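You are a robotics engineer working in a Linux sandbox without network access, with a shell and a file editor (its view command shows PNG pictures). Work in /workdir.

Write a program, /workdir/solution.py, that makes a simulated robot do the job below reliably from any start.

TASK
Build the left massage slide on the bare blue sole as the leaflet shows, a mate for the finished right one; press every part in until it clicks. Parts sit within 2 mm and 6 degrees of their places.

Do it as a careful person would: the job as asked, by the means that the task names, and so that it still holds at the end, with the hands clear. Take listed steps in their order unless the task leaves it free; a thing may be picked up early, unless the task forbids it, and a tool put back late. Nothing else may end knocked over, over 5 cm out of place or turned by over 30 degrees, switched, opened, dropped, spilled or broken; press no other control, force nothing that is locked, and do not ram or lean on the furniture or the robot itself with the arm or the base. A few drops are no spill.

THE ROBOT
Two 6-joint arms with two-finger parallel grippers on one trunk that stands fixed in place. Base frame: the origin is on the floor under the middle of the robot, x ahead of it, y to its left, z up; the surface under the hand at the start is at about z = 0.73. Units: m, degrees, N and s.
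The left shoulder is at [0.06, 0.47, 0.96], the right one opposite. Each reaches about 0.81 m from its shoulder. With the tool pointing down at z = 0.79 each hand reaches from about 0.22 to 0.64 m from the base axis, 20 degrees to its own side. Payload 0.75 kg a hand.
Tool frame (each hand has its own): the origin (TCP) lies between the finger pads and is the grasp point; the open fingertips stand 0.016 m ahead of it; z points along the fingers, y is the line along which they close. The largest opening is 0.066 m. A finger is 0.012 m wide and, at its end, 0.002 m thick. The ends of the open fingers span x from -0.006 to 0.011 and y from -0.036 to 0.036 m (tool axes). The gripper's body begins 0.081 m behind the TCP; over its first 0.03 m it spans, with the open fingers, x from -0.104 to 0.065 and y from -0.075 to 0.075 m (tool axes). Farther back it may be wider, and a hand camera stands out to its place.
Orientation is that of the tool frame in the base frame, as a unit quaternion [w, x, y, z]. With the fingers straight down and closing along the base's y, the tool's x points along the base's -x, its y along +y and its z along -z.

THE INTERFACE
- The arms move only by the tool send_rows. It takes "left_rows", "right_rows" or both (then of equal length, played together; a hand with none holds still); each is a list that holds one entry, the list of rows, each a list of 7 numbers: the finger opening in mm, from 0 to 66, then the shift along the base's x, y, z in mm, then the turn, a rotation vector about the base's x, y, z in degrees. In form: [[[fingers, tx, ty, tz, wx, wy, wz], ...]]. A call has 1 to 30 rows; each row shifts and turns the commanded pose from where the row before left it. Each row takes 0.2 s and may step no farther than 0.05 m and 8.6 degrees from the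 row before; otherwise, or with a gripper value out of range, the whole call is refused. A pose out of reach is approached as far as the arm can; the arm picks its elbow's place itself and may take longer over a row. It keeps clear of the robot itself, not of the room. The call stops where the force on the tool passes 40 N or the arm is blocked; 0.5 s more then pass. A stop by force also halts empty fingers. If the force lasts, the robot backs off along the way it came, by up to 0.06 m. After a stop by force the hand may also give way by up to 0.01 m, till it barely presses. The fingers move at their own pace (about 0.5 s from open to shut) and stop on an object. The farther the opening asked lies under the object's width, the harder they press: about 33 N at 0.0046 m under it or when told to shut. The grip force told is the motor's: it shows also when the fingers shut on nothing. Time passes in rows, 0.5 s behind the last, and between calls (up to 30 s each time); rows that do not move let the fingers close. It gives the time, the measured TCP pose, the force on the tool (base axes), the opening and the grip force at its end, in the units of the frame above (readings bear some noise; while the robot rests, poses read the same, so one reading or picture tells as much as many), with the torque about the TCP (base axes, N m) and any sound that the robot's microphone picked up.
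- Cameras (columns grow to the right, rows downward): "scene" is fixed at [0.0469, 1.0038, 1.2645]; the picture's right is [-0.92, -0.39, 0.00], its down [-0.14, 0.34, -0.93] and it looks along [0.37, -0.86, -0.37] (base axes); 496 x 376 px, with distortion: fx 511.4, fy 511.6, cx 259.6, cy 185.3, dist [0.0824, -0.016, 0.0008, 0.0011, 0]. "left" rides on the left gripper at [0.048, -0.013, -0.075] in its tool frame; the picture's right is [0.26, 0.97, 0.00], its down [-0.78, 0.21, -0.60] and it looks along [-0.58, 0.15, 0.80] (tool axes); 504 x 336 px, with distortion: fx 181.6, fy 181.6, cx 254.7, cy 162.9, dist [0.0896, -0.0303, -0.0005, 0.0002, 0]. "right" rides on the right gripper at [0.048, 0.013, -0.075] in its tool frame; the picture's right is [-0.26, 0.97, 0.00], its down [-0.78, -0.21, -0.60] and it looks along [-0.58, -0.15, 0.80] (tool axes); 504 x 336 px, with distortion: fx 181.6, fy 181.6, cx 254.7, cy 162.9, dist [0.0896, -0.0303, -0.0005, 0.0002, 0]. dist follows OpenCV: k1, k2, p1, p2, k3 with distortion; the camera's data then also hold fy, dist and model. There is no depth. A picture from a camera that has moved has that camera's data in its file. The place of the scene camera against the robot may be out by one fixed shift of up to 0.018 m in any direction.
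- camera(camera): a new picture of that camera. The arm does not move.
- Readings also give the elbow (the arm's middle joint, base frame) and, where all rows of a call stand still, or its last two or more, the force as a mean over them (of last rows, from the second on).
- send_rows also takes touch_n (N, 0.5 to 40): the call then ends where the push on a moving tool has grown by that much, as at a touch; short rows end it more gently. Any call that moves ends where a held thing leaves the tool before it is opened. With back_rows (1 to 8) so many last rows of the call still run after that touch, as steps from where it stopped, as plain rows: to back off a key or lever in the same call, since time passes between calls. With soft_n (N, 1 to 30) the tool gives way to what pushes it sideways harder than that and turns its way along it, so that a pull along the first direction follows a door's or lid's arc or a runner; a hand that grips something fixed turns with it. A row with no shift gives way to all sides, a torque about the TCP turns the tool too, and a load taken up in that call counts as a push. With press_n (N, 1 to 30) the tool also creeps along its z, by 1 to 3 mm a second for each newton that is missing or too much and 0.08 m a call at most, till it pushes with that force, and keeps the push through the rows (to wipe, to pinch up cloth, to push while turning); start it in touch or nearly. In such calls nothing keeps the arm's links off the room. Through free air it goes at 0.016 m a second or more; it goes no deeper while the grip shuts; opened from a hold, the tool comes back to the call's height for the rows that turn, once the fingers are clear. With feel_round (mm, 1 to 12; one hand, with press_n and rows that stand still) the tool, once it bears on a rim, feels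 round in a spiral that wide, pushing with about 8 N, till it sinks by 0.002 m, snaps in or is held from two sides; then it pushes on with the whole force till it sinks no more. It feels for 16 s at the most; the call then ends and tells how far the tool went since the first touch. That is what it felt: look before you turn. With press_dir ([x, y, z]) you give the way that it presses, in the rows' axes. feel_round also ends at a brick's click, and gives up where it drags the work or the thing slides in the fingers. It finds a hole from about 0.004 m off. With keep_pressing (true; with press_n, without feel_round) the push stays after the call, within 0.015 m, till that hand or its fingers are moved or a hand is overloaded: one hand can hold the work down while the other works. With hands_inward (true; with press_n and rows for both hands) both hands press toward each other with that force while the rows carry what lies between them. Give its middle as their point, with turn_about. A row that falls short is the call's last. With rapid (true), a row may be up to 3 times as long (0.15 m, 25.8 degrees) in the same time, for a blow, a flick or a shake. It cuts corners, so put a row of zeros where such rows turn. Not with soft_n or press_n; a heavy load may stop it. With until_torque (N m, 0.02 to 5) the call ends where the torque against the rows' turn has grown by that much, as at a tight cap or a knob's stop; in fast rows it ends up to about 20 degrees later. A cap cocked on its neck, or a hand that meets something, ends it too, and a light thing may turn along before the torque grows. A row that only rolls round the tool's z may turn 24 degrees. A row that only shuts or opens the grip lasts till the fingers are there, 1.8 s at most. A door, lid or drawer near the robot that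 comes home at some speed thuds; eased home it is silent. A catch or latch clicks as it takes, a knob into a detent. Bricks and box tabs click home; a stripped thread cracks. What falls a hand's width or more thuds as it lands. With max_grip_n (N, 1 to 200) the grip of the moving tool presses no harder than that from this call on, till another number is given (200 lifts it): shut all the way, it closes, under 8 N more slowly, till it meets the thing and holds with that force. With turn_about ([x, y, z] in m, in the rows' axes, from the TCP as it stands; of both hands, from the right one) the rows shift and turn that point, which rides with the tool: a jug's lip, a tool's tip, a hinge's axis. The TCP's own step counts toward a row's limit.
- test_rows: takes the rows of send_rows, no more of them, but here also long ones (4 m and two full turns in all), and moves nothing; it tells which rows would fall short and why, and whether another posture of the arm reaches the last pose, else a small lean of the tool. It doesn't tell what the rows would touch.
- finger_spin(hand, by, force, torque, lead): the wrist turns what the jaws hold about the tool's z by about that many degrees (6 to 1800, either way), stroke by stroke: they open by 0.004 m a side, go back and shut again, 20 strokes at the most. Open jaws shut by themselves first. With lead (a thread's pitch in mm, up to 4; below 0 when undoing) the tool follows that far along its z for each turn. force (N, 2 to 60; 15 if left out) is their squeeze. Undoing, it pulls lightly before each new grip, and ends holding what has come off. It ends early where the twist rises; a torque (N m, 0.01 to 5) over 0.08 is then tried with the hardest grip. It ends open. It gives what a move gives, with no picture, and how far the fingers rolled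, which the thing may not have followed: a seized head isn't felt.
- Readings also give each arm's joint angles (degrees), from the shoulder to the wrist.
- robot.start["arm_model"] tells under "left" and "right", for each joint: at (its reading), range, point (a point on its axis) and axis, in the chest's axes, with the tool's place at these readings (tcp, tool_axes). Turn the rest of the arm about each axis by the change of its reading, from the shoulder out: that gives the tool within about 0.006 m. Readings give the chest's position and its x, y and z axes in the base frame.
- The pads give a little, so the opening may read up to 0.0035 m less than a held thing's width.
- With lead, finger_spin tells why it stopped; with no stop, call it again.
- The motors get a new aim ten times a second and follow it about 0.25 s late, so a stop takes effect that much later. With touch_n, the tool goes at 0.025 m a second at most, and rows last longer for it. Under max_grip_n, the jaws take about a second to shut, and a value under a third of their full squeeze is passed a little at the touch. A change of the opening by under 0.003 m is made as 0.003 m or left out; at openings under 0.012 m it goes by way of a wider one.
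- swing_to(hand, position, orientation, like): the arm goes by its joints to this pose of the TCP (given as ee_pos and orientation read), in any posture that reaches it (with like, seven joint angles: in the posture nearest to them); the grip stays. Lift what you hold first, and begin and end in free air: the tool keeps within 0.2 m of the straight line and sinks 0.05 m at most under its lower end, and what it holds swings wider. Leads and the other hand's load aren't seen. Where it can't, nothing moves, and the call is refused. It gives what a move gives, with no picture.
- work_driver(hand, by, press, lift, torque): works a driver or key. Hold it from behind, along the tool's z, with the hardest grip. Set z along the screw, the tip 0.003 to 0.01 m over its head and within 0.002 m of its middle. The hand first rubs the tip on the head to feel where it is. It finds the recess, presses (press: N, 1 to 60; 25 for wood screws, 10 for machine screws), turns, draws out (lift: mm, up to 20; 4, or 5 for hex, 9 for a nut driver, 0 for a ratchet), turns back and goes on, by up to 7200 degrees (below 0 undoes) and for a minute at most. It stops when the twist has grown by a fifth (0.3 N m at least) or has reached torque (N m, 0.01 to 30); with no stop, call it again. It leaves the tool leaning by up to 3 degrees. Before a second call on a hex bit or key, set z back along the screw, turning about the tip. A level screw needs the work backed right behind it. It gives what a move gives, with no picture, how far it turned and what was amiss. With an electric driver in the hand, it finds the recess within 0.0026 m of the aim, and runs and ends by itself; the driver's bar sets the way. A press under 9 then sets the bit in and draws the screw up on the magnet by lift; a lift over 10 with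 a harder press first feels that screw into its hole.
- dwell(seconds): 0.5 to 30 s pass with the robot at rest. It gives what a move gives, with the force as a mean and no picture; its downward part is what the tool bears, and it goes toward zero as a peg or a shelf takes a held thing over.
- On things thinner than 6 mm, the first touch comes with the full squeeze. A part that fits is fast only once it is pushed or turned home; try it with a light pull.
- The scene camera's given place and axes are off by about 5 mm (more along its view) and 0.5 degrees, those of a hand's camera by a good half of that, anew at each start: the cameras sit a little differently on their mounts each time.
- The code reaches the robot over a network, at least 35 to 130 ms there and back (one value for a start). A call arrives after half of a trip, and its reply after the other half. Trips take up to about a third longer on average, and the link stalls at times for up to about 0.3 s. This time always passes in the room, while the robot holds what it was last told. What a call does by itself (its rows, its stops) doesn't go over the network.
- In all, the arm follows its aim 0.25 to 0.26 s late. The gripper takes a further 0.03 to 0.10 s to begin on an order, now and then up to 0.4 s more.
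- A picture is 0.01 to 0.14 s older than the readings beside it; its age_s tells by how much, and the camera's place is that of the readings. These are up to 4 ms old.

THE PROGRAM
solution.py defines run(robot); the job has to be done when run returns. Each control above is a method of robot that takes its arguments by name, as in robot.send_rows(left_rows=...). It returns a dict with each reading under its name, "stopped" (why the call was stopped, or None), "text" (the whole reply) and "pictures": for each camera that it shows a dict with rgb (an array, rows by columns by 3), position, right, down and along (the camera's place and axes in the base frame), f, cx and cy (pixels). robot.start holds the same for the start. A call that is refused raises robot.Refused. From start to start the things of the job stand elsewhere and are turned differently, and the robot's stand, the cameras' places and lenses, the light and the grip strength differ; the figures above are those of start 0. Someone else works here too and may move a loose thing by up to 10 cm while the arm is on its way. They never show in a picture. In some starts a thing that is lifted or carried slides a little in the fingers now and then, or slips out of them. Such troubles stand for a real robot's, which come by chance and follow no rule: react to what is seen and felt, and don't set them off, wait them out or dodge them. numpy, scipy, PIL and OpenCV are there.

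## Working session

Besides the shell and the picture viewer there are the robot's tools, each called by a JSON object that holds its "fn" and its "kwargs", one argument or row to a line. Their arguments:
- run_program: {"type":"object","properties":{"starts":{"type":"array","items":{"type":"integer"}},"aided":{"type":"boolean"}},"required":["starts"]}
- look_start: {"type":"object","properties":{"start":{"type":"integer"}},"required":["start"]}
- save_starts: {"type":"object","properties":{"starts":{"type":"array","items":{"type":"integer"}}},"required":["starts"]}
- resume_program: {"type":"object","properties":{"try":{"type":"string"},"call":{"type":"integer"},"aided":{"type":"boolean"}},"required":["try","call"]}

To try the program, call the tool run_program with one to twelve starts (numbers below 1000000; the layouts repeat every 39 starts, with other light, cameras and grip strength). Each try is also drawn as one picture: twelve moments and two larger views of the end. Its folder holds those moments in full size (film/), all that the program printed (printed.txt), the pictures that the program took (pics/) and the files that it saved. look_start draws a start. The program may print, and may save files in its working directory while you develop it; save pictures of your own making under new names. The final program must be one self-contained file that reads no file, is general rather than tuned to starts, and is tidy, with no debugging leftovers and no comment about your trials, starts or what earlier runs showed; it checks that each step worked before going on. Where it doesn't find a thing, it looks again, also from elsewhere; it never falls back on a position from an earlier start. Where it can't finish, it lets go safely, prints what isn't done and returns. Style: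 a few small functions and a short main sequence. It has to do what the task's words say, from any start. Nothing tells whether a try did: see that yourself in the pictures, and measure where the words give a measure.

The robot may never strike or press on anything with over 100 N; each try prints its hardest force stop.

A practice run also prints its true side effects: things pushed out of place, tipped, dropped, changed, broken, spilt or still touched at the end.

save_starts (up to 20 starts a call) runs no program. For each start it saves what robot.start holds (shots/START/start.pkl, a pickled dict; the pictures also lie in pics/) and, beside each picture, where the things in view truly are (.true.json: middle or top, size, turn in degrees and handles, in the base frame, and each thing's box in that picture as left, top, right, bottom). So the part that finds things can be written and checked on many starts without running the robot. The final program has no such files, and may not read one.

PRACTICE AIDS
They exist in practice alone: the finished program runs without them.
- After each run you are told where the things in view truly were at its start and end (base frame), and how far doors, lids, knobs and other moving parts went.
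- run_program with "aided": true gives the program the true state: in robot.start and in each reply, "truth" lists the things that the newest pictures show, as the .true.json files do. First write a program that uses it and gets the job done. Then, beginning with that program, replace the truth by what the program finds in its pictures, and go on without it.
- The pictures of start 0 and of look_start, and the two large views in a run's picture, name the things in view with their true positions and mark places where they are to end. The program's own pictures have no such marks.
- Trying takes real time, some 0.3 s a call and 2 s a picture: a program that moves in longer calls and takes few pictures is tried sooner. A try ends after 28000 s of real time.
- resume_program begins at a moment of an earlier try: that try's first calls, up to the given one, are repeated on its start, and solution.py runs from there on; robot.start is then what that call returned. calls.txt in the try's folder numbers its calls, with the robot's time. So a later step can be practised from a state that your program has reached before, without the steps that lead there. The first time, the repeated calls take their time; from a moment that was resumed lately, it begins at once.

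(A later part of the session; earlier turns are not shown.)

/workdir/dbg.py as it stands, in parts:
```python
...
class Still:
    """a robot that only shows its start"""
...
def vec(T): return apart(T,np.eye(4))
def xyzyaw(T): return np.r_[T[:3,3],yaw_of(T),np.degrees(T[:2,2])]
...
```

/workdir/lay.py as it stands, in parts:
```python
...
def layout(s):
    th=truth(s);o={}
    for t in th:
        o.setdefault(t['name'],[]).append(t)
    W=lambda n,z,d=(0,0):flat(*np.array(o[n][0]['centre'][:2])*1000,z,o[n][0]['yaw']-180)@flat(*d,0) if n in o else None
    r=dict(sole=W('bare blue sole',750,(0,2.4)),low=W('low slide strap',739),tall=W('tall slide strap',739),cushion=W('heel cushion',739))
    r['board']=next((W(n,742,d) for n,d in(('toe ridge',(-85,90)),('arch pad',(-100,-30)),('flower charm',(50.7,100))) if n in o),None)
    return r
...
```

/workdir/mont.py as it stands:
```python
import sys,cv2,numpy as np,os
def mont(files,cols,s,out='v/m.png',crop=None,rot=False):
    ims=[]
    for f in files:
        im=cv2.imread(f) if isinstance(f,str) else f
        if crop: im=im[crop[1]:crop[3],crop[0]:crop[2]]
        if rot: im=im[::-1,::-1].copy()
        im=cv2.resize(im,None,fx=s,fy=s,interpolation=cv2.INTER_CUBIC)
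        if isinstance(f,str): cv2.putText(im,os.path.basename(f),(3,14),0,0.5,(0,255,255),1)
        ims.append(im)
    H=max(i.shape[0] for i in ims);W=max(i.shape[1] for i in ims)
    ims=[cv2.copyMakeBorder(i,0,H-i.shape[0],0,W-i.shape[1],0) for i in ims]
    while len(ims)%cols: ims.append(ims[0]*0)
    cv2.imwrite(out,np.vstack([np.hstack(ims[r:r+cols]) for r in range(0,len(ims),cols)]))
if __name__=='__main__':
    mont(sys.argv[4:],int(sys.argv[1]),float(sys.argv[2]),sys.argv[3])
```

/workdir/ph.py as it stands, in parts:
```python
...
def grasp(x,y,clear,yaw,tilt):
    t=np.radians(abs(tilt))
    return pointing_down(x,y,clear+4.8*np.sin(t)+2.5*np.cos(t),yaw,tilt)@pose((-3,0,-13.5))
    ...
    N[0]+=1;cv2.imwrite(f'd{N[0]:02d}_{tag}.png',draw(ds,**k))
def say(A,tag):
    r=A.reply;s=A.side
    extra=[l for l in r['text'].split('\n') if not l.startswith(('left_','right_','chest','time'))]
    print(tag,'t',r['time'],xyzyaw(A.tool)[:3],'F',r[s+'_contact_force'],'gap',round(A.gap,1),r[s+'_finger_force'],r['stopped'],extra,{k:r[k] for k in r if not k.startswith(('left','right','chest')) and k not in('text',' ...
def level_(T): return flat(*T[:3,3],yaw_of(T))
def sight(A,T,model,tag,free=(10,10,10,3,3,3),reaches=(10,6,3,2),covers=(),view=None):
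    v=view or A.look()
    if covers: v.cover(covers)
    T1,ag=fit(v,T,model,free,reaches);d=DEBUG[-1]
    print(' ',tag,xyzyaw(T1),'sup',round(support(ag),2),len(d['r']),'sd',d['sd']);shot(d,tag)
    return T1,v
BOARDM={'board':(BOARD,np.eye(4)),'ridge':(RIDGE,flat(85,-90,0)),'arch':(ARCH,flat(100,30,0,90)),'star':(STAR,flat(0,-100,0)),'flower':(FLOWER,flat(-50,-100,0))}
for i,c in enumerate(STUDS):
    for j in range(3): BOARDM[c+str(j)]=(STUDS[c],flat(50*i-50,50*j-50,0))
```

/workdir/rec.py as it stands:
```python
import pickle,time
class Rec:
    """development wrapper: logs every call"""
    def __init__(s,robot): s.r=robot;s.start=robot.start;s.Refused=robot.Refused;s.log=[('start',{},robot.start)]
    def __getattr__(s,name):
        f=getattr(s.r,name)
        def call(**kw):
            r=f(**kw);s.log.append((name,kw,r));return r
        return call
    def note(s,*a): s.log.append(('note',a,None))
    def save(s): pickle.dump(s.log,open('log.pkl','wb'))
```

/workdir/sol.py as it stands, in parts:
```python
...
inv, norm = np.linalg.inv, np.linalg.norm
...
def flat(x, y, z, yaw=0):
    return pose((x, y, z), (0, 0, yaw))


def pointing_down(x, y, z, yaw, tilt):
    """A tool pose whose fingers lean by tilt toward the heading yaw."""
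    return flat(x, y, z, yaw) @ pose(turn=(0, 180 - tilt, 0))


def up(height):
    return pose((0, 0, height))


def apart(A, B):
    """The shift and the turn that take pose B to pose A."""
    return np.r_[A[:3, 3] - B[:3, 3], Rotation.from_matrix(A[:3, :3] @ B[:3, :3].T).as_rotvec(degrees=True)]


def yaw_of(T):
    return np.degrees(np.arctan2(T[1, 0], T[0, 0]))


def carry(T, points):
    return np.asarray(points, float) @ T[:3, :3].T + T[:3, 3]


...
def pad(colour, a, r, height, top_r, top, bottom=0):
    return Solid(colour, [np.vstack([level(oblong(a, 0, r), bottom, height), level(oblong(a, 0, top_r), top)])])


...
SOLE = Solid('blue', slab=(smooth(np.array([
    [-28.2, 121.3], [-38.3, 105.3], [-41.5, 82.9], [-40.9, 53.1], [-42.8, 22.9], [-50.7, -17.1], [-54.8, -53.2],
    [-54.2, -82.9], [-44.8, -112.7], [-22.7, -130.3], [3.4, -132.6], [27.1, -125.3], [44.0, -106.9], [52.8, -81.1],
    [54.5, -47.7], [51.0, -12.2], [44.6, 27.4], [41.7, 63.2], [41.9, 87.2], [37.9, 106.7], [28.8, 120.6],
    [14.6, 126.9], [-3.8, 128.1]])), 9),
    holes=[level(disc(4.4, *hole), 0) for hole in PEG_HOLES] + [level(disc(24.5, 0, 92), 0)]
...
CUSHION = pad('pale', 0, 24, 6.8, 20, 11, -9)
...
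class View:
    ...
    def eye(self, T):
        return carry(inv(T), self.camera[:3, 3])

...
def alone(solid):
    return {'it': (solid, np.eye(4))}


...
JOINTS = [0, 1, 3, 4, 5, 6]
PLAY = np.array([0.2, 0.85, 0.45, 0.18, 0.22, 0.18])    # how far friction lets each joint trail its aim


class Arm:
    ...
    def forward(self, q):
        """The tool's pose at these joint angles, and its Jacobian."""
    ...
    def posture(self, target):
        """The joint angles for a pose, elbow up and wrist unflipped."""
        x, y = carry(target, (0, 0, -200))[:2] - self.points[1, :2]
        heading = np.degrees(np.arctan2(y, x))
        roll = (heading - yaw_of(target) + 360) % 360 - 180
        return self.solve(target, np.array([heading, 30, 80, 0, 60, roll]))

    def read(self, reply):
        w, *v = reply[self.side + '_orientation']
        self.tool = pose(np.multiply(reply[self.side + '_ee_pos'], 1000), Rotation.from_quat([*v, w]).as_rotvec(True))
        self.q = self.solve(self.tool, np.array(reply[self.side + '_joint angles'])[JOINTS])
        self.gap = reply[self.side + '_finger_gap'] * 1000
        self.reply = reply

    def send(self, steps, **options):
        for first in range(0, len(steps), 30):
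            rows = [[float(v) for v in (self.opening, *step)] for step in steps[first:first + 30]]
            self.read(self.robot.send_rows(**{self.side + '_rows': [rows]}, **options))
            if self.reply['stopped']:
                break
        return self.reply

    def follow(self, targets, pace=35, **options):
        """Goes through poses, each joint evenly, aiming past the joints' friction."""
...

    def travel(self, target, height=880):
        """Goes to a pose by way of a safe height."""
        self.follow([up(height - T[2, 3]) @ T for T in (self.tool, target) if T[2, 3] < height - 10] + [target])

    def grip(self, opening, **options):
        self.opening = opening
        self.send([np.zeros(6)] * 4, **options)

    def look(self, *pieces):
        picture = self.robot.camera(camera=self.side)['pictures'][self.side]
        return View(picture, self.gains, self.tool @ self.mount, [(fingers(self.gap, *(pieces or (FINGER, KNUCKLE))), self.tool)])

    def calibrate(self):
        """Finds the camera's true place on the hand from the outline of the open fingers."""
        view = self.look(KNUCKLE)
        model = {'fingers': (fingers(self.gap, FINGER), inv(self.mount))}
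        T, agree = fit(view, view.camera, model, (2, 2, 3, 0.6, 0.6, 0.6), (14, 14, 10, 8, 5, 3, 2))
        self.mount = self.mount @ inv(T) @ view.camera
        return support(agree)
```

View /workdir/v/m.png

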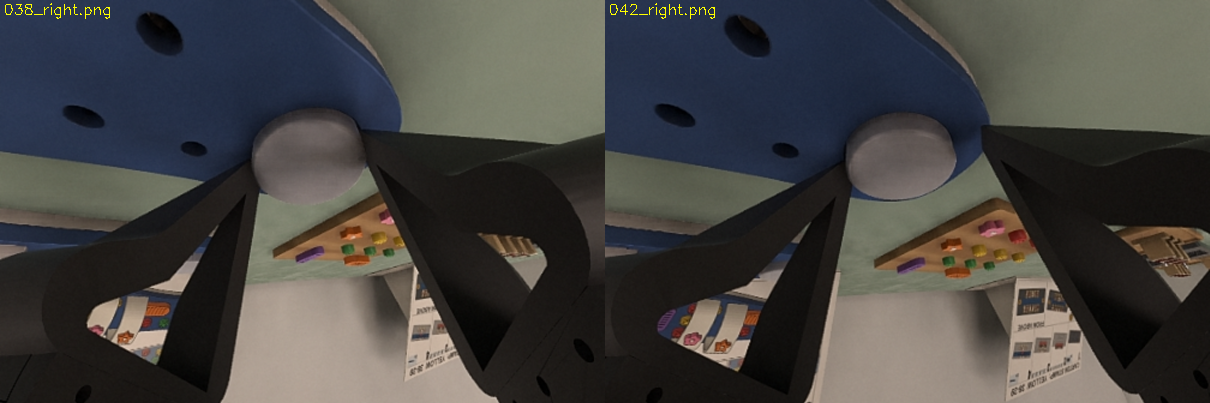

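```bash
cd /workdir && python - <<'E'
s=open('ph.py').read()
a=s.index('def say');b=s.index('def level_')
s=s[:a]+'''def say(A,tag):
    r=A.reply;s=A.side
    extra=[l for l in r['text'].split('\\n') if not l.startswith(('left_','right_','chest','time','left joints allow','right joints allow'))]
    print(tag,xyzyaw(A.tool)[:3],'F',np.array(r.get(s+'_mean force',r[s+'_contact_force'])).round(1),'gap',round(A.gap,1),r['stopped'] or '',*extra)
def resumed(robot,run):
    """arms as they were calibrated in that run"""
    st=pickle.load(open(f'/workdir/runs/{run}/log.pkl','rb'))[0][2];out=[]
    for h in('left','right'):
        A=Arm(Still(st),h);A.calibrate();A.robot=robot;A.read(robot.start if h+'_ee_pos' in robot.start else robot.dwell(seconds=.5));A.aim=A.q
        A.opening=A.gap if A.reply[h+'_finger_force']<5 else 0;out.append(A)
    return out
def runner(main):
    def run(robot):
        robot=Rec(robot)
        try: main(robot)
        finally: robot.save()
    return run
'''+s[b:]
open('ph.py','w').write(s)
E
cat > solution.py <<'E'
import sys; sys.path.insert(0,'/workdir')
from ph import *
@runner
def run(robot):
    L,R=resumed(robot,'009_start0')
    R.send([np.r_[0,0,10,0,0,0]]*5);say(R,'lift');R.aim=R.q
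    R.grip(0)
    S=flat(455,-91,750,-5)
    R.follow([up(30)@S@flat(0,92,11,50)@grasp(0,0,0,0,20)])
    S,v=sight(R,S,{'sole':(SOLE,np.eye(4)),'c':(pad('pale',0,24,6.8,20,11),flat(0,92,0))},'sole',reaches=(14,10,6,3,2))
    R.follow([up(3)@S@flat(0,92,11,50)@grasp(0,0,0,0,20)],pace=8);say(R,'near')
    robot.note('near')
    def jstep(dq,tag):
        new=R.aim+dq;d=apart(R.forward(new)[0],R.forward(R.aim)[0]);R.aim=new
        R.send([d/3]*3+[np.zeros(6)]*5);say(R,tag);print('   lag',R.aim-R.q,'M',R.reply['right_wrist_torque'])
    J=R.forward(R.q)[1];tau=J[:3].T@[0,0,-1]*180/np.pi/1000;print('tau per N',tau)
    R.follow([up(-4)@R.tool],pace=3);say(R,'touch')
    for i in range(8): jstep(tau*4/np.array([1.4,1.4,1.4,.4,.4,.4]),'press')
    R.look()
    for i in range(4): jstep(-tau*4/np.array([1.4,1.4,1.4,.4,.4,.4]),'ease')
    for j in(1,2,4,0):
        for sg in(1,-1,-1,1):
            jstep(np.eye(6)[j]*sg*(1 if j<3 else 2),f'j{j+1}')
    for i in range(5): jstep(-tau*4/np.array([1.4,1.4,1.4,.4,.4,.4]),'ease')
    R.follow([up(40)@R.tool]);R.look()
E
```

```text
(no output)
```

{"fn": "resume_program", "kwargs": {
  "try": "009_start0",
  "call": 34
}}

```text
start 0: the program ran to its end; ended at 129 s after 42 calls; force stops 2, the hardest at 48 N; side effects: none; picture: runs/010_start0/film.png
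truly, at the start (base frame, m): bare blue sole middle [0.451, -0.105, 0.74], turned 177.0 degrees; heel cushion middle [0.657, -0.356, 0.74], turned 167.0 degrees; arch pad middle [0.683, 0.246, 0.743], turned 173.0 degrees; toe ridge middle [0.655, 0.129, 0.742], turned 173.0 degrees; red massage stud middle [0.536, 0.283, 0.743], turned 173.0 degrees; yellow massage stud middle [0.586, 0.278, 0.743], turned 173.0 degrees; red massage stud middle [0.531, 0.234, 0.743], turned 173.0 degrees; yellow massage stud middle [0.58, 0.228, 0.743], turned 173.0 degrees; green massage stud middle [0.636, 0.272, 0.743], turned 173.0 degrees; yellow massage stud middle [0.575, 0.178, 0.743], turned 173.0 degrees; green massage stud middle [0.63, 0.222, 0.743], turned 173.0 degrees; red massage stud middle [0.525, 0.184, 0.743], turned 173.0 degrees; green massage stud middle [0.624, 0.173, 0.743], turned 173.0 degrees; low slide strap middle [0.42, -0.356, 0.756], turned -169.0 degrees; tall slide strap middle [0.558, -0.387, 0.764], turned -178.0 degrees; flower charm middle [0.519, 0.134, 0.742], turned 173.0 degrees
truly, at the end (base frame, m): bare blue sole middle [0.444, -0.115, 0.74], turned 178.0 degrees; heel cushion middle [0.447, -0.021, 0.749], turned -155.0 degrees; arch pad middle [0.683, 0.246, 0.743], turned 173.0 degrees; toe ridge middle [0.655, 0.129, 0.742], turned 173.0 degrees; red massage stud middle [0.536, 0.283, 0.743], turned 173.0 degrees; yellow massage stud middle [0.586, 0.278, 0.743], turned 173.0 degrees; red massage stud middle [0.531, 0.234, 0.743], turned 173.0 degrees; yellow massage stud middle [0.58, 0.228, 0.743], turned 173.0 degrees; green massage stud middle [0.636, 0.272, 0.743], turned 173.0 degrees; yellow massage stud middle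 [0.575, 0.178, 0.743], turned 173.0 degrees; green massage stud middle [0.63, 0.222, 0.743], turned 173.0 degrees; red massage stud middle [0.525, 0.184, 0.743], turned 173.0 degrees; green massage stud middle [0.624, 0.173, 0.743], turned 173.0 degrees; low slide strap middle [0.42, -0.356, 0.756], turned -169.0 degrees; tall slide strap middle [0.558, -0.387, 0.764], turned -178.0 degrees; flower charm middle [0.519, 0.134, 0.742], turned 173.0 degrees
0.02]
j3 [485.1  29.9 834.5] F [-6.6 -8.   0.3] gap 0.0  stops so far: 2, the hardest at 48 N
   lag [ 0.06  9.21 10.78  0.46  4.54  0.32] M [0.08, -0.15, -0.01]
j3 [489.5  35.6 840.4] F [-7.6 -9.3  0.6] gap 0.0  stops so far: 2, the hardest at 48 N
   lag [ 0.04  8.51 11.93  0.44  4.14  0.37] M [0.17, -0.06, 0.0]
j3 [485.4  31.3 831. ] F [ 4.3  5.5 -0.3] gap 0.0  stops so far: 2, the hardest at 48 N
   lag [ 0.04  8.63 11.19  0.3   4.76  0.48] M [0.04, -0.04, 0.02]
j5 [481.6  24.4 826.4] F [ 5.2  6.3 -1.6] gap 0.0  stops so far: 2, the hardest at 48 N
   lag [ 0.08  8.6  11.17  0.42  4.26  0.57] M [0.02, 0.05, -0.06]
j5 [484.9  29.  829.2] F [-0.  -0.2  0. ] gap 0.0  stops so far: 2, the hardest at 48 N
   lag [ 0.02  8.64 11.    0.81  4.34  0.14] M [-0.12, 0.15, -0.03]
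j5 [488.6  34.6 833.2] F [-4.9 -6.   0.8] gap 0.0  stops so far: 2, the hardest at 48 N
   lag [ 0.05  8.59 11.14  0.63  4.39  0.29] M [-0.04, 0.11, -0.02]
j5 [486.4  30.7 830.2] F [ 4.1  4.8 -0.5] gap 0.0  stops so far: 2, the hardest at 48 N
   lag [ 0.08  8.67 10.84  0.66  5.31  0.44] M [0.14, -0.12, 0.07]
j1 [479.2  34.4 829.7] F [-2.1 -2.9 -0.3] gap 0.0  stops so far: 2, the hardest at 48 N
   lag [ 0.37  8.62 11.11  0.66  4.34  0.48] M [0.1, 0.0, 0.03]
j1 [484.9  29.7 830. ] F [ 0.8  0.8 -0.5] gap 0.0  stops so far: 2, the hardest at 48 N
   lag [ 0.07  8.65 11.11  0.37  4.35  0.71] M [0.03, -0.01, 0.01]
j1 [491.1  24.5 830.1] F [-0.4  0.1 -0.8] gap 0.0  stops so far: 2, the hardest at 48 N
   lag [-0.19  8.65 11.12  0.2   4.37  0.54] M [0.01, -0.05, 0.03]
j1 [486.4  29.6 830.5] F [ 3.7  4.2 -0.1] gap 0.0  stops so far: 2, the hardest at 48 N
   lag [ 0.15  8.69 10.99  0.57  4.8   0.32] M [-0.15, 0.08, 0.01]
ease [496.7  42.1 856. ] F [-6.6 -8.1  0.9] gap 0.0  stops so far: 2, the hardest at 48 N
   lag [ 0.14  6.89 13.93  0.47  3.7   0.35] M [-0.01, 0.08, 0.02]
ease [506.9  56.1 879.2] F [-8.  -9.6  0.3] gap 0.0  stops so far: 2, the hardest at 48 N
   lag [ 0.11  4.14 18.04  0.03  2.53  1.04] M [0.02, -0.08, 0.06]
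ease [516.3  68.4 902.4] F [ -8.4 -10.   -0.4] gap 0.0  stops so far: 2, the hardest at 48 N
   lag [ 0.14  1.   22.88 -0.56  0.69  1.46] M [0.07, 0.04, -0.01]
ease [526.5  80.9 926.7] F [ -9.7 -11.4  -0.8] gap 0.0  stops so far: 2, the hardest at 48 N
   lag [ 0.09 -3.39 30.18 -0.66 -2.25  1.76] M [0.06, -0.16, 0.01]
ease [535.8  92.4 951.7] F [-8.1 -9.8 -0.7] gap 0.0  stops so far: 2, the hardest at 48 N
   lag [ 0.13 -9.99 41.89 -1.34 -7.34  2.61] M [0.06, -0.14, 0.0]
```

```bash
cd /workdir && cut -c1-420 runs/010_start0/printed.txt | head -36
```

```text
lift [446.7  -5.8 796.4] F [ 1.8  1.8 -5.6] gap 59.5 
  sole [455.34 -94.37 749.65  -3.8   -2.64   1.07] sup 0.85 338 sd [0.2  0.1  0.37 0.22 0.39 0.14]
near [458.7  -5.1 779. ] F [-0.6 -1.   2.7] gap 0.0 
tau per N [ 0.    0.61  0.34  0.01  0.07 -0.  ]
touch [459.   -4.4 776.4] F [ 0.2 -0.6  3.6] gap 0.0 
press [459.2  -4.9 775.2] F [ 2.1  1.4 16.6] gap 0.0  heard: snap
   lag [0.21 2.87 0.65 0.12 1.48 0.07] M [0.17, -0.11, 0.02]
press [459.2  -5.1 775.1] F [ 7.9  8.5 27.8] gap 0.0 
   lag [ 0.27  4.53  1.83 -0.01  1.85  0.4 ] M [-0.07, 0.11, -0.08]
press [458.6  -4.1 775.8] F [10.1 11.6 42.4] gap 0.0 stopped in row 5 (right hand): the force on the tool passed its limit at 48 N (the readings are from after the stop); the commanded pose is now the measured one stops so far: 1, the hardest at 48 N stopped in row 5 (right hand): the force on the tool passed its limit at 48 N (the readings are from after the stop); the commanded pose is now the measured one
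   lag [ 0.09  6.43  2.55  0.51  2.9  -0.15] M [-0.16, 0.07, -0.02]
press [455.4  -7.6 775.5] F [7.7 9.6 9.7] gap 0.0  stops so far: 1, the hardest at 48 N
   lag [ 0.04  8.89  2.13  0.77  3.83 -0.36] M [-0.04, 0.15, -0.02]
press [451.9 -11.5 775.3] F [10.2 12.3 19.8] gap 0.0  stops so far: 1, the hardest at 48 N
   lag [ 0.07 11.57  1.23  0.74  5.28 -0.05] M [0.02, 0.12, -0.05]
press [449.3 -15.  775.2] F [15.3 18.3 30. ] gap 0.0  stops so far: 1, the hardest at 48 N
   lag [ 0.11 13.98  0.96  0.8   6.18 -0.05] M [0.04, 0.1, -0.07]
press [448.2 -15.6 775.4] F [-2.  -1.8  4.7] gap 0.0 stopped in row 3 (right hand): the force on the tool passed its limit at 41 N (the readings are from after the stop); the commanded pose is now the measured one stops so far: 2, the hardest at 48 N stopped in row 3 (right hand): the force on the tool passed its limit at 41 N (the readings are from after the stop); the commanded pose is now the measured one
   lag [-0.01 15.91  1.61  1.26  6.86 -0.28] M [-0.08, 0.15, -0.05]
press [443.  -21.2 775.3] F [6.5 8.5 8.2] gap 0.0  stops so far: 2, the hardest at 48 N
   lag [ 0.01 18.9   0.17  1.15  8.33 -0.19] M [0.1, 0.08, -0.02]
ease [447.6 -15.7 778.4] F [-5.4 -6.4  2.1] gap 0.0  stops so far: 2, the hardest at 48 N
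   lag [ 0.01 16.38  1.3   0.96  6.83 -0.17] M [-0.01, 0.05, -0.04]
ease [460.4  -0.1 796.6] F [-5.4 -7.1  1.7] gap 0.0  stops so far: 2, the hardest at 48 N
   lag [ 0.05 14.24  4.07  0.73  6.25  0.07] M [0.03, 0.01, -0.03]
ease [472.8  15.7 815.7] F [-6.8 -7.7  1.4] gap 0.0  stops so far: 2, the hardest at 48 N
   lag [ 0.03 11.85  7.29  0.52  5.49  0.19] M [0.11, -0.15, 0.03]
ease [484.2  29.7 835.2] F [-6.9 -8.2  1.4] gap 0.0  stops so far: 2, the hardest at 48 N
   lag [ 0.    9.44 10.46  0.51  4.62  0.23] M [-0.02, 0.08, 0.01]
j2 [483.4  28.1 830.4] F [-0.1  0.2  2. ] gap 0.0  stops so far: 2, the hardest at 48 N
   lag [ 0.05 10.37  9.69  0.55  5.3   0.4 ] M [0.0, -0.08, 0.01]
j2 [484.7  30.7 835. ] F [-7.2 -8.3  0.6] gap 0.0  stops so far: 2, the hardest at 48 N
   lag [ 0.02  9.19 10.91  0.29  4.48  0.5 ] M [0.14, -0.15, 0.04]
j2 [487.8  34.1 843.3] F [-6.7 -7.8  0.4] gap 0.0  stops so far: 2, the hardest at 48 N
   lag [ 0.06  8.2  12.24  0.16  3.97  0.82] M [0.1, -0.13, -0.01]
j2 [485.8  31.  835.9] F [-2.3 -3.   0.8] gap 0.0  stops so far: 2, the hardest at 48 N
```

```bash
cd /workdir && cat > solution.py <<'E'
import sys; sys.path.insert(0,'/workdir')
from ph import *
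@runner
def run(robot):
    L,R=Arm(robot,'left'),Arm(robot,'right')
    R.travel(pointing_down(300,-330,950,0,0))
    L.grip(0);rng=np.random.default_rng(1);K=np.array([3,3,5,2,3,1.])
    for P in((300,30,750,-60,0),(380,60,750,-50,15),(300,300,750,-20,0),(300,-120,750,-60,25)):
        L.travel(up(25)@pointing_down(*P))
        for i in range(12):
            L.follow([up(-3)@L.tool],pace=3)
            if L.reply['left_mean force'][2]>7: break
        say(L,'touch');robot.note('begin')
        J=L.forward(L.q)[1][:3]*180/np.pi/1000;F0=np.array(L.reply['left_mean force'])
        for i in range(22):
            F=np.array([*rng.uniform(-4,4,2),rng.uniform(10,24)])
            new=L.aim-J.T@(F-L.reply['left_mean force'])/K*.8;d=apart(L.forward(new)[0],L.forward(L.aim)[0]);L.aim=new
            L.send([d/2]*2+[np.zeros(6)]*5);robot.note('aim',L.aim,F)
            if L.reply['stopped']: say(L,'stop');break
        robot.note('end')
        new=L.q;d=apart(L.forward(new)[0],L.forward(L.aim)[0]);L.aim=new
        L.send([d/2]*2+[np.zeros(6)]*3);say(L,'eased')
    L.follow([up(60)@L.tool])
E
```

```text
(no output)
```

{"fn": "run_program", "kwargs": {
  "starts": [0]
}}

```text
start 0: the program ran to its end; ended at 242 s after 122 calls; force stops 0; side effects: none; picture: runs/011_start0/film.png
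truly, at the start (base frame, m): bare blue sole middle [0.451, -0.105, 0.74], turned 177.0 degrees; heel cushion middle [0.657, -0.356, 0.74], turned 167.0 degrees; arch pad middle [0.683, 0.246, 0.743], turned 173.0 degrees; toe ridge middle [0.655, 0.129, 0.742], turned 173.0 degrees; red massage stud middle [0.536, 0.283, 0.743], turned 173.0 degrees; yellow massage stud middle [0.586, 0.278, 0.743], turned 173.0 degrees; red massage stud middle [0.531, 0.234, 0.743], turned 173.0 degrees; yellow massage stud middle [0.58, 0.228, 0.743], turned 173.0 degrees; green massage stud middle [0.636, 0.272, 0.743], turned 173.0 degrees; yellow massage stud middle [0.575, 0.178, 0.743], turned 173.0 degrees; green massage stud middle [0.63, 0.222, 0.743], turned 173.0 degrees; red massage stud middle [0.525, 0.184, 0.743], turned 173.0 degrees; green massage stud middle [0.624, 0.173, 0.743], turned 173.0 degrees; low slide strap middle [0.42, -0.356, 0.756], turned -169.0 degrees; tall slide strap middle [0.558, -0.387, 0.764], turned -178.0 degrees; flower charm middle [0.519, 0.134, 0.742], turned 173.0 degrees
truly, at the end (base frame, m): bare blue sole middle [0.451, -0.105, 0.74], turned 177.0 degrees; heel cushion middle [0.657, -0.356, 0.74], turned 167.0 degrees; arch pad middle [0.683, 0.246, 0.743], turned 173.0 degrees; toe ridge middle [0.655, 0.129, 0.742], turned 173.0 degrees; red massage stud middle [0.536, 0.283, 0.743], turned 173.0 degrees; yellow massage stud middle [0.586, 0.278, 0.743], turned 173.0 degrees; red massage stud middle [0.531, 0.234, 0.743], turned 173.0 degrees; yellow massage stud middle [0.58, 0.228, 0.743], turned 173.0 degrees; green massage stud middle [0.636, 0.272, 0.743], turned 173.0 degrees; yellow massage stud middle [0.575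, 0.178, 0.743], turned 173.0 degrees; green massage stud middle [0.63, 0.222, 0.743], turned 173.0 degrees; red massage stud middle [0.525, 0.184, 0.743], turned 173.0 degrees; green massage stud middle [0.624, 0.173, 0.743], turned 173.0 degrees; low slide strap middle [0.42, -0.356, 0.756], turned -169.0 degrees; tall slide strap middle [0.558, -0.387, 0.764], turned -178.0 degrees; flower charm middle [0.519, 0.134, 0.742], turned 173.0 degrees
touch [295.6  35.8 745.5] F [-5.3 10.  12.2] gap 0.0 
eased [295.5  35.9 745.6] F [ 0.2 -1.3  3. ] gap 0.0 
touch [380.3  66.5 748.6] F [-3.8  5.3 14.6] gap 0.0 
eased [380.   66.6 748.8] F [ 0.3 -1.3  5. ] gap 0.0 
touch [295.5 303.7 745.7] F [-4.5  3.8 14.6] gap 0.0 
eased [295.3 303.6 745.9] F [ 2.2 -1.1 -0.1] gap 0.0 
touch [ 297.5 -116.4  750. ] F [-6.8 16.6 17.5] gap 0.0 
eased [ 297.4 -116.5  750.1] F [-3.7  7.4  7.6] gap 0.0
```

```bash
cd /workdir && cat > an11.py <<'E'
from dbg import *
L=pickle.load(open('runs/011_start0/log.pkl','rb'))
a=Arm(Still(L[0][2]),'left');sets=[]
for n,kw,r in L[1:]:
    if n=='send_rows' and 'left_rows' in kw: a.read(r)
    if n=='note' and kw[0]=='begin': sets.append([])
    if n=='note' and kw[0]=='aim':
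        J=a.forward(a.q)[1][:3]*180/np.pi/1000;F=np.array(a.reply['left_mean force'])
        sets[-1].append(np.r_[kw[1]-a.q,-J.T@F,F,kw[2],a.tool[:3,3],a.q])
ims=[]
for d in sets:
    d=np.array(d)
    print('q',d[0,21:],'F err',(d[:,12:15]-d[:,15:18]).mean(0),(d[:,12:15]-d[:,15:18]).std(0),'pos sd',d[:,18:21].std(0))
    for j in range(6):
        k=np.polyfit(d[:,6+j],d[:,j],1);print('  j',j+1,'deg/Nm,off',k,'res',np.std(np.polyval(k,d[:,6+j])-d[:,j]).round(2),'tau sd',d[:,6+j].std().round(2))
E
python an11.py
```

```text
q [61.4  45.9  81.18  0.44 53.56  0.82] F err [-0.02 -0.07  0.11] [1.67 3.18 1.68] pos sd [0.05 0.04 0.06]
  j 1 deg/Nm,off [0.79 0.27] res 0.06 tau sd 0.41
  j 2 deg/Nm,off [0.2  0.33] res 0.16 tau sd 2.07
  j 3 deg/Nm,off [ 0.12 -0.35] res 0.12 tau sd 1.43
  j 4 deg/Nm,off [ 1.06 -0.16] res 0.09 tau sd 0.13
  j 5 deg/Nm,off [0.21 0.41] res 0.18 tau sd 0.5
  j 6 deg/Nm,off [254.15   0.33] res 0.09 tau sd 0.0
q [51.83 41.68 90.78 -1.2  33.11  2.98] F err [-0.33  0.7   0.3 ] [2.7  2.37 2.13] pos sd [0.09 0.1  0.08]
  j 1 deg/Nm,off [0.73 0.  ] res 0.09 tau sd 0.45
  j 2 deg/Nm,off [0.19 0.23] res 0.14 tau sd 2.26
  j 3 deg/Nm,off [ 0.09 -0.05] res 0.18 tau sd 1.64
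  j 4 deg/Nm,off [2.11 0.1 ] res 0.25 tau sd 0.1
  j 5 deg/Nm,off [0.3  0.35] res 0.16 tau sd 0.62
  j 6 deg/Nm,off [2477.85    0.06] res 0.29 tau sd 0.0
q [ 35.28  21.32 133.99  -0.11  25.15  15.87] F err [-0.23  0.04  0.2 ] [2.1  1.51 3.5 ] pos sd [0.07 0.05 0.09]
  j 1 deg/Nm,off [ 0.72 -0.03] res 0.11 tau sd 0.16
  j 2 deg/Nm,off [0.2  0.47] res 0.14 tau sd 1.58
  j 3 deg/Nm,off [ 0.14 -0.17] res 0.12 tau sd 1.5
  j 4 deg/Nm,off [0.48 0.09] res 0.23 tau sd 0.05
  j 5 deg/Nm,off [0.35 0.2 ] res 0.12 tau sd 0.55
  j 6 deg/Nm,off [-1803.49    -0.08] res 0.27 tau sd 0.0
q [69.17 57.75 59.55 -6.02 39.05 12.32] F err [-0.23  0.45  0.35] [2.82 5.15 2.12] pos sd [0.06 0.06 0.07]
  j 1 deg/Nm,off [0.71 0.22] res 0.09 tau sd 0.58
  j 2 deg/Nm,off [ 0.2  -0.57] res 0.28 tau sd 2.66
  j 3 deg/Nm,off [0.07 0.37] res 0.21 tau sd 1.86
  j 4 deg/Nm,off [ 1.69 -0.24] res 0.19 tau sd 0.1
  j 5 deg/Nm,off [0.12 0.78] res 0.19 tau sd 0.9
  j 6 deg/Nm,off [1302.16    0.24] res 0.2 tau sd 0.0
```

```bash
cd /workdir && python - <<'E'
s=open('sol.py').read()
s=s.replace("trail its aim\n","trail its aim\nGIVE = np.array([0.73, 0.2, 0.11, 1.2, 0.25, 0])        # degrees that each joint yields to 1 N m\n")
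s=s.replace("""        self.reply = reply
""","""        self.force = np.array(reply.get(self.side + '_mean force', reply[self.side + '_contact_force']))
        self.reply = reply
""")
s=s.replace("""    def travel(self""","""    def push(self, force, rows=3):
        \"\"\"Shifts the aim so that what the tool touches bears on it with about this force.\"\"\"
        lever = np.degrees(self.forward(self.q)[1][:3]) / 1000
        new = self.aim + GIVE * ((self.force - force) @ lever)
        step, self.aim = apart(self.forward(new)[0], self.forward(self.aim)[0]), new
        return self.send([step / rows] * rows + [np.zeros(6)] * 4)

    def relax(self):
        self.push(np.zeros(3))
        if norm(self.force) > 8:
            self.push(np.zeros(3))
        self.aim = self.q

    def travel(self""")
open('sol.py','w').write(s)
E
cat > solution.py <<'E'
import sys; sys.path.insert(0,'/workdir')
from ph import *
import lay
CAP=pad('pale',0,24,4.8,20,9)
@runner
def run(robot):
    L,R=Arm(robot,'left'),Arm(robot,'right')
    W=lay.layout(0)
    print(L.calibrate(),R.calibrate())
    L.travel(pointing_down(330,400,950,0,0))
    C=flat(*W['cushion'][:3,3]);S=W['sole']
    G=grasp(0,0,3,10,20)
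    R.travel(up(70)@C@G)
    for h in(25,6):
        C,_=sight(R,C,alone(CUSHION),'cushion',free=(15,15,8,1.5,1.5,.01),reaches=(16,10,6,3,2))
        R.follow([up(h)@level_(C)@G],pace=15)
    C,_=sight(R,C,alone(CUSHION),'cushion',free=(5,5,5,1.5,1.5,.01))
    R.follow([level_(C)@G],pace=5);print('err',apart(level_(C)@G,R.tool))
    R.grip(0);say(R,'grip')
    H=inv(R.tool)@C
    R.follow([up(40)@R.tool],pace=15)
    seat=flat(0,92,0,35-yaw_of(S))
    R.travel(up(50)@S@seat@inv(H))
    for h in(20,13,12):
        v=R.look()
        C,_=sight(R,R.tool@H,alone(CUSHION),'held',free=(1,1,1,1,1,.01),reaches=(4,3,2),view=v);H=inv(R.tool)@C
        S,_=sight(R,S,alone(SOLE),'sole',free=(20,20,20,5,5,5),reaches=(20,14,10,6,3,2) if h>15 else (6,3,2),covers=[(CUSHION,C)],view=v)
        print('rel',vec(inv(S@seat)@C))
        R.follow([S@seat@up(h)@inv(H)],pace=10)
    for h in(8,4,0):
        R.follow([S@seat@up(h)@inv(H)],pace=2);say(R,'down');print('rel',vec(inv(S@seat)@R.tool@H))
        if R.force[2]>7: break
    for f in(8,8,12,16,20):
        R.push(np.array([0,0,f]));say(R,f'push{f}');print('rel',vec(inv(S@seat)@R.tool@H))
        if 'snap' in R.reply['text']: break
    R.relax();say(R,'relaxed')
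    M={'sole':(SOLE,np.eye(4)),'c':(CAP,flat(0,92,0))}
    S,v=sight(R,S,M,'sole',reaches=(6,3,2))
    robot.note('drag')
    now=level_(S);goal=flat(375,-35,S[2,3],-90);H=inv(now)@R.tool
    a,b=carry(now,(0,92,0)),carry(goal,(0,92,0));path=[]
    for t in np.linspace(0,1,13)[1:]:
        path.append(flat(*(a+(b-a)*t),yaw_of(now)+(-90-yaw_of(now))*t)@flat(0,-92,0)@H)
    print([R.posture(p).round() for p in path[::4]],R.posture(path[-1]))
    for p in path[:3],path[3:6],path[6:9],path[9:]:
        R.follow(p,pace=8);say(R,'drag')
        S,v=sight(R,R.tool@inv(H),M,'sole',free=(10,10,10,3,3,10),reaches=(14,10,6,3,2))
    R.grip(60);R.follow([up(50)@R.tool],pace=15)
    R.travel(pointing_down(300,-330,950,0,0))
E
```

```text
(no output)
```

{"fn": "run_program", "kwargs": {
  "starts": [0]
}}

```text
start 0: the program ran to its end; ended at 61 s after 40 calls; force stops 0; side effects: none; picture: runs/012_start0/film.png
truly, at the start (base frame, m): bare blue sole middle [0.451, -0.105, 0.74], turned 177.0 degrees; heel cushion middle [0.657, -0.356, 0.74], turned 167.0 degrees; arch pad middle [0.683, 0.246, 0.743], turned 173.0 degrees; toe ridge middle [0.655, 0.129, 0.742], turned 173.0 degrees; red massage stud middle [0.536, 0.283, 0.743], turned 173.0 degrees; yellow massage stud middle [0.586, 0.278, 0.743], turned 173.0 degrees; red massage stud middle [0.531, 0.234, 0.743], turned 173.0 degrees; yellow massage stud middle [0.58, 0.228, 0.743], turned 173.0 degrees; green massage stud middle [0.636, 0.272, 0.743], turned 173.0 degrees; yellow massage stud middle [0.575, 0.178, 0.743], turned 173.0 degrees; green massage stud middle [0.63, 0.222, 0.743], turned 173.0 degrees; red massage stud middle [0.525, 0.184, 0.743], turned 173.0 degrees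; green massage stud middle [0.624, 0.173, 0.743], turned 173.0 degrees; low slide strap middle [0.42, -0.356, 0.756], turned -169.0 degrees; tall slide strap middle [0.558, -0.387, 0.764], turned -178.0 degrees; flower charm middle [0.519, 0.134, 0.742], turned 173.0 degrees
truly, at the end (base frame, m): bare blue sole middle [0.373, -0.05, 0.74], turned 95.0 degrees; heel cushion middle [0.467, -0.043, 0.749], turned 114.0 degrees; arch pad middle [0.683, 0.246, 0.743], turned 173.0 degrees; toe ridge middle [0.655, 0.129, 0.742], turned 173.0 degrees; red massage stud middle [0.536, 0.283, 0.743], turned 173.0 degrees; yellow massage stud middle [0.586, 0.278, 0.743], turned 173.0 degrees; red massage stud middle [0.531, 0.234, 0.743], turned 173.0 degrees; yellow massage stud middle [0.58, 0.228, 0.743], turned 173.0 degrees; green massage stud middle [0.636, 0.272, 0.743], turned 173.0 degrees; yellow massage stud middle [0.575, 0.178, 0.743], turned 173.0 degrees; green massage stud middle [0.63, 0.222, 0.743], turned 173.0 degrees; red massage stud middle [0.525, 0.184, 0.743], turned 173.0 degrees; green massage stud middle [0.624, 0.173, 0.743], turned 173.0 degrees; low slide strap middle [0.42, -0.356, 0.756], turned -169.0 degrees; tall slide strap middle [0.558, -0.387, 0.764], turned -178.0 degrees; flower charm middle [0.519, 0.134, 0.742], turned 173.0 degrees
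 -350.   760.2] F [-3.9 -1.   2.4] gap 44.7 
  held [456.72 -10.15 802.27  35.24   0.12  -0.82] sup 0.68 142 sd [0.23 0.13 0.26 0.73 0.89 0.01]
  sole [ 451.07 -100.5   748.86   -2.28   -2.7     1.19] sup 0.97 260 sd [0.18 0.09 0.34 0.27 0.41 0.12]
rel [ 2.08 -4.83 54.95  3.27  1.13 -0.47]
  held [452.83 -13.36 764.73  35.78  -2.44   1.1 ] sup 0.89 145 sd [0.14 0.08 0.21 0.65 0.65 0.01]
  sole [449.86 -98.26 749.67  -2.02  -2.27   1.35] sup 0.96 205 sd [0.15 0.09 0.25 0.21 0.25 0.11]
rel [-4.09 -6.19 16.93  0.1  -0.29 -0.21]
  held [451.04  -8.8  758.37  36.19  -1.75   1.71] sup 0.93 146 sd [0.14 0.08 0.21 0.63 0.64 0.01]
  sole [449.31 -98.23 750.14  -2.17  -2.05   1.64] sup 0.96 143 sd [0.19 0.1  0.34 0.26 0.31 0.14]
rel [-2.8  -1.41 10.73  0.12  0.28  0.38]
down [452.3  -5.8 776.8] F [-6.8 -7.7  2.8] gap 46.5 
rel [ 1.81  0.31  9.26 -0.06 -0.22 -0.05]
down [451.4  -7.5 771.3] F [-3.5 -4.1  3.5] gap 46.5 
rel [ 0.02 -0.31  3.75 -0.1  -0.24  0.2 ]
down [452.4  -6.5 770.9] F [-4.6 -5.5  5.4] gap 46.5 
rel [ 1.43  0.03  3.35  0.2  -0.27 -0.22]
push8 [453.1  -6.1 768.9] F [-3.4 -3.7  7.4] gap 46.5 
rel [ 2.12  0.08  1.33  0.38  0.02 -0.95]
push8 [452.6  -6.  768. ] F [-1.4 -2.1  8.7] gap 46.5 
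rel [ 1.76  0.43  0.45  0.17 -0.   -0.36]
push12 [452.7  -6.  767.9] F [ 5.2  6.4 12.8] gap 46.5 
rel [ 1.84  0.42  0.35  0.28 -0.03 -0.35]
push16 [453.   -5.7 767.8] F [-0.8 -0.8 14.5] gap 46.5 
rel [ 2.26  0.49  0.25  0.3  -0.01 -0.49]
push20 [453.3  -5.7 767. ] F [ 2.4  3.2 18.8] gap 46.5  heard: snap
rel [ 2.63  0.4  -0.55  0.44 -0.41 -0.45]
relaxed [453.   -5.6 767.1] F [-0.2 -0.4  0.8] gap 46.5 
  sole [449.83 -96.64 749.52  -2.5   -2.7    1.12] sup 0.71 272 sd [0.2  0.07 0.24 0.17 0.19 0.13]
[array([51., 52., 67., -7., 41., 17.]), array([ 54.,  55.,  61., -19.,  50.,  55.]), array([ 54.,  61.,  48., -22.,  67.,  83.])] [ 53.97  70.92  28.41 -21.31  83.52  98.78]
drag [453.8  -9.  768.9] F [-6.8 -8.4  6.5] gap 46.5 
  sole [421.3  -94.09 749.76 -21.59  -3.51   1.42] sup 0.7 279 sd [0.18 0.07 0.21 0.16 0.18 0.12]
drag [453.8 -12.6 770.2] F [-7.2 -7.5  6.7] gap 46.5 
  sole [394.05 -81.23 749.65 -41.82  -3.75   2.03] sup 0.74 290 sd [0.15 0.06 0.18 0.14 0.17 0.1 ]
drag [461.2 -20.5 771.1] F [-7.1 -7.2  6.1] gap 46.5 
  sole [380.86 -62.88 749.22 -63.02  -3.54   2.83] sup 0.75 296 sd [0.16 0.06 0.18 0.13 0.17 0.1 ]
drag [460.7 -26.  769.6] F [-7.6 -6.   8.1] gap 46.5 
  sole [371.57 -43.31 745.69 -79.67  -4.17   2.12] sup 0.73 303 sd [0.16 0.06 0.19 0.13 0.17 0.11]
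```

```bash
cd /workdir && tail -1 runs/012_start0/calls.txt; cat >> ph.py <<'E'
CAP=pad('pale',0,24,4.8,20,9)
E
cat > solution.py <<'E'
import sys; sys.path.insert(0,'/workdir')
from ph import *
import lay
@runner
def run(robot):
    L,R=resumed(robot,'012_start0')
    B=lay.layout(0)['board'];S=flat(375.4,-49.8,750,-85)
    M={'sole':(SOLE,np.eye(4)),'c':(CAP,flat(0,92,0))}
    name='red1';solid,place=BOARDM[name]
    G=grasp(0,0,2,-20,10)
    L.opening=40
    L.travel(up(70)@B@place@G)
    for h in(20,5):
        B,_=sight(L,B,BOARDM,'board',free=(15,15,8,4,4,4),reaches=(16,10,6,3,2))
        L.follow([B@place@up(h)@G],pace=15)
    B,_=sight(L,B,BOARDM,'board',free=(5,5,5,2,2,2),reaches=(6,3,2))
    L.follow([B@place@G],pace=5);print('err',apart(B@place@G,L.tool))
    L.grip(0);say(L,'grip')
    B,_=sight(L,B,BOARDM,'board',free=(5,5,5,2,2,2),reaches=(6,3,2))
    H=inv(L.tool)@B@place;print(vec(H))
    for h in(6,14,40):
        L.follow([B@place@up(h)@inv(H)],pace=3 if h<20 else 15);say(L,'lift')
    C,_=sight(L,L.tool@H,alone(solid),'held',free=(2,2,2,2,2,.01),reaches=(6,3,2));print(vec(inv(L.tool)@C));H=inv(L.tool)@C
    seat=flat(28,-75,0,-35+85)
    L.travel(up(50)@S@seat@inv(H));print(L.q)
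    for h in(22,14,12,12):
        v=L.look()
        C,_=sight(L,L.tool@H,alone(solid),'held',free=(1,1,1,.5,.5,.01),reaches=(4,3,2),view=v);H=inv(L.tool)@C
        S,_=sight(L,S,M,'sole',free=(20,20,20,5,5,5),reaches=(20,14,10,6,3,2) if h>15 else (6,3,2),covers=[(solid,C)],view=v)
        print('rel',vec(inv(S@seat)@C))
        L.follow([S@seat@up(h)@inv(H)],pace=10)
    L.look()
    pickle.dump((S,H,seat),open('state.pkl','wb'))
E
```

```text
40 60.7 s send_rows
```

{"fn": "resume_program", "kwargs": {
  "try": "012_start0",
  "call": 40
}}

```text
start 0: the program ran to its end; ended at 89 s after 23 calls; force stops 0; side effects: massage knob2 is still touched; picture: runs/013_start0/film.png
truly, at the start (base frame, m): bare blue sole middle [0.451, -0.105, 0.74], turned 177.0 degrees; heel cushion middle [0.657, -0.356, 0.74], turned 167.0 degrees; arch pad middle [0.683, 0.246, 0.743], turned 173.0 degrees; toe ridge middle [0.655, 0.129, 0.742], turned 173.0 degrees; red massage stud middle [0.536, 0.283, 0.743], turned 173.0 degrees; yellow massage stud middle [0.586, 0.278, 0.743], turned 173.0 degrees; red massage stud middle [0.531, 0.234, 0.743], turned 173.0 degrees; yellow massage stud middle [0.58, 0.228, 0.743], turned 173.0 degrees; green massage stud middle [0.636, 0.272, 0.743], turned 173.0 degrees; yellow massage stud middle [0.575, 0.178, 0.743], turned 173.0 degrees; green massage stud middle [0.63, 0.222, 0.743], turned 173.0 degrees; red massage stud middle [0.525, 0.184, 0.743], turned 173.0 degrees; green massage stud middle [0.624, 0.173, 0.743], turned 173.0 degrees; low slide strap middle [0.42, -0.356, 0.756], turned -169.0 degrees; tall slide strap middle [0.558, -0.387, 0.764], turned -178.0 degrees; flower charm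 middle [0.519, 0.134, 0.742], turned 173.0 degrees
truly, at the end (base frame, m): bare blue sole middle [0.373, -0.05, 0.74], turned 95.0 degrees; heel cushion middle [0.467, -0.043, 0.749], turned 114.0 degrees; arch pad middle [0.681, 0.247, 0.743], turned 173.0 degrees; toe ridge middle [0.652, 0.131, 0.742], turned 173.0 degrees; red massage stud middle [0.534, 0.285, 0.743], turned 172.0 degrees; yellow massage stud middle [0.584, 0.279, 0.743], turned 172.0 degrees; red massage stud middle [0.303, -0.084, 0.763], turned 145.0 degrees; yellow massage stud middle [0.578, 0.229, 0.743], turned 173.0 degrees; green massage stud middle [0.634, 0.274, 0.743], turned 172.0 degrees; yellow massage stud middle [0.572, 0.18, 0.743], turned 173.0 degrees; green massage stud middle [0.628, 0.224, 0.743], turned 173.0 degrees; red massage stud middle [0.522, 0.186, 0.743], turned 173.0 degrees; green massage stud middle [0.622, 0.174, 0.743], turned 173.0 degrees; low slide strap middle [0.42, -0.356, 0.756], turned -169.0 degrees; tall slide strap middle [0.558, -0.387, 0.764], turned -178.0 degrees; flower charm middle [0.516, 0.137, 0.742], turned 173.0 degrees
  board [582.34 224.97 744.56  -5.52  -1.41   1.31] sup 0.95 795 sd [0.07 0.05 0.12 0.12 0.08 0.05]
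  board [581.02 226.57 744.82  -5.47  -1.49   1.32] sup 0.93 638 sd [0.08 0.05 0.11 0.12 0.07 0.05]
  board [580.62 226.9  744.75  -5.43  -1.48   1.24] sup 0.92 610 sd [0.08 0.05 0.1  0.12 0.07 0.06]
err [ 1.82 -0.22  2.28 -0.2  -0.29  0.27]
grip [530.  231.8 760.6] F [-5.4  2.   8.3] gap 15.3 
  board [582.38 226.66 745.47  -5.3   -2.6    1.44] sup 0.96 181 sd [0.12 0.14 0.66 0.15 0.61 0.08]
[   1.01    0.86   17.66  -29.76 -168.75    2.97]
lift [527.6 233.9 760.6] F [ 8.9 -4.4 -3.5] gap 15.3 
lift [526.9 234.3 771. ] F [ 5.5 -2.8 -5.1] gap 15.3 
lift [528.9 231.6 802.1] F [ 1.7 -1.  -4.3] gap 15.3 
  held [531.4  230.43 784.57  -5.16  -2.74   1.42] sup 0.69 11 sd [1.04 0.49 1.72 1.99 1.99 0.01]
[   0.91    0.2    17.73  -29.76 -168.78    3.05]
[66.84 55.53 47.73 -1.63 68.42 12.25]
  held [302.87 -82.69 796.64 -35.01  -0.07  -0.41] sup 0.69 11 sd [0.54 0.43 0.86 0.5  0.5  0.01]
  sole [371.64 -56.63 749.3  -84.45  -0.05   1.57] sup 0.99 444 sd [0.06 0.08 0.21 0.16 0.34 0.05]
rel [-1.74  8.22 46.67  1.64  1.12 -0.56]
  held [300.88 -87.44 768.91 -34.38  -0.23   0.75] sup 0.69 11 sd [0.55 0.42 0.86 0.5  0.5  0.01]
  sole [371.48 -54.94 749.1  -84.31  -0.08   1.47] sup 0.99 378 sd [0.06 0.07 0.22 0.15 0.28 0.06]
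rel [-0.24  2.63 19.06  0.68  0.28 -0.08]
  held [299.2  -87.93 761.03 -33.91  -0.04   1.59] sup 0.67 10 sd [0.54 0.46 0.86 0.5  0.5  0.01]
  sole [371.54 -54.51 749.17 -84.31  -0.12   1.56] sup 0.98 356 sd [0.06 0.07 0.23 0.15 0.26 0.06]
rel [-1.26  1.03 11.09 -0.07  0.05  0.4 ]
  held [299.18 -88.12 758.92 -34.11   0.11   1.37] sup 0.67 10 sd [0.54 0.46 0.86 0.5  0.5  0.01]
  sole [371.5  -54.58 749.03 -84.3   -0.06   1.51] sup 0.98 350 sd [0.06 0.07 0.23 0.15 0.26 0.06]
rel [-1.24  1.    9.07  0.02  0.22  0.18]
```

```bash
cd /workdir && ls runs/013_start0 runs/013_start0/pics | tr '\n' ' '; python mont.py 2 0.6 v/m.png runs/013_start0/d0[34]* runs/013_start0/d07* runs/013_start0/d13*; python - <<'E'
import sys;sys.path.insert(0,'/workdir')
from mont import *
import glob
f=sorted(glob.glob('/workdir/runs/013_start0/pics/*left.png'))[-6:]
mont(f,3,4,'/workdir/v/n.png',crop=(190,70,310,180))
E
```

```text
runs/013_start0: calls.txt d01_board.png d02_board.png d03_board.png d04_board.png d05_held.png d06_held.png d07_sole.png d08_held.png d09_sole.png d10_held.png d11_sole.png d12_held.png d13_sole.png film film.png log.pkl pics printed.txt solution.py state.pkl  runs/013_start0/pics: 053_left.json 053_left.png 055_left.json 055_left.png 057_left.json 057_left.png 061_left.json 061_left.png 066_left.json 066_left.png 069_left.json 069_left.png 071_left.json 071_left.png 073_left.json 073_left.png 075_left.json 075_left.png 078_left.json 078_left.png 
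```

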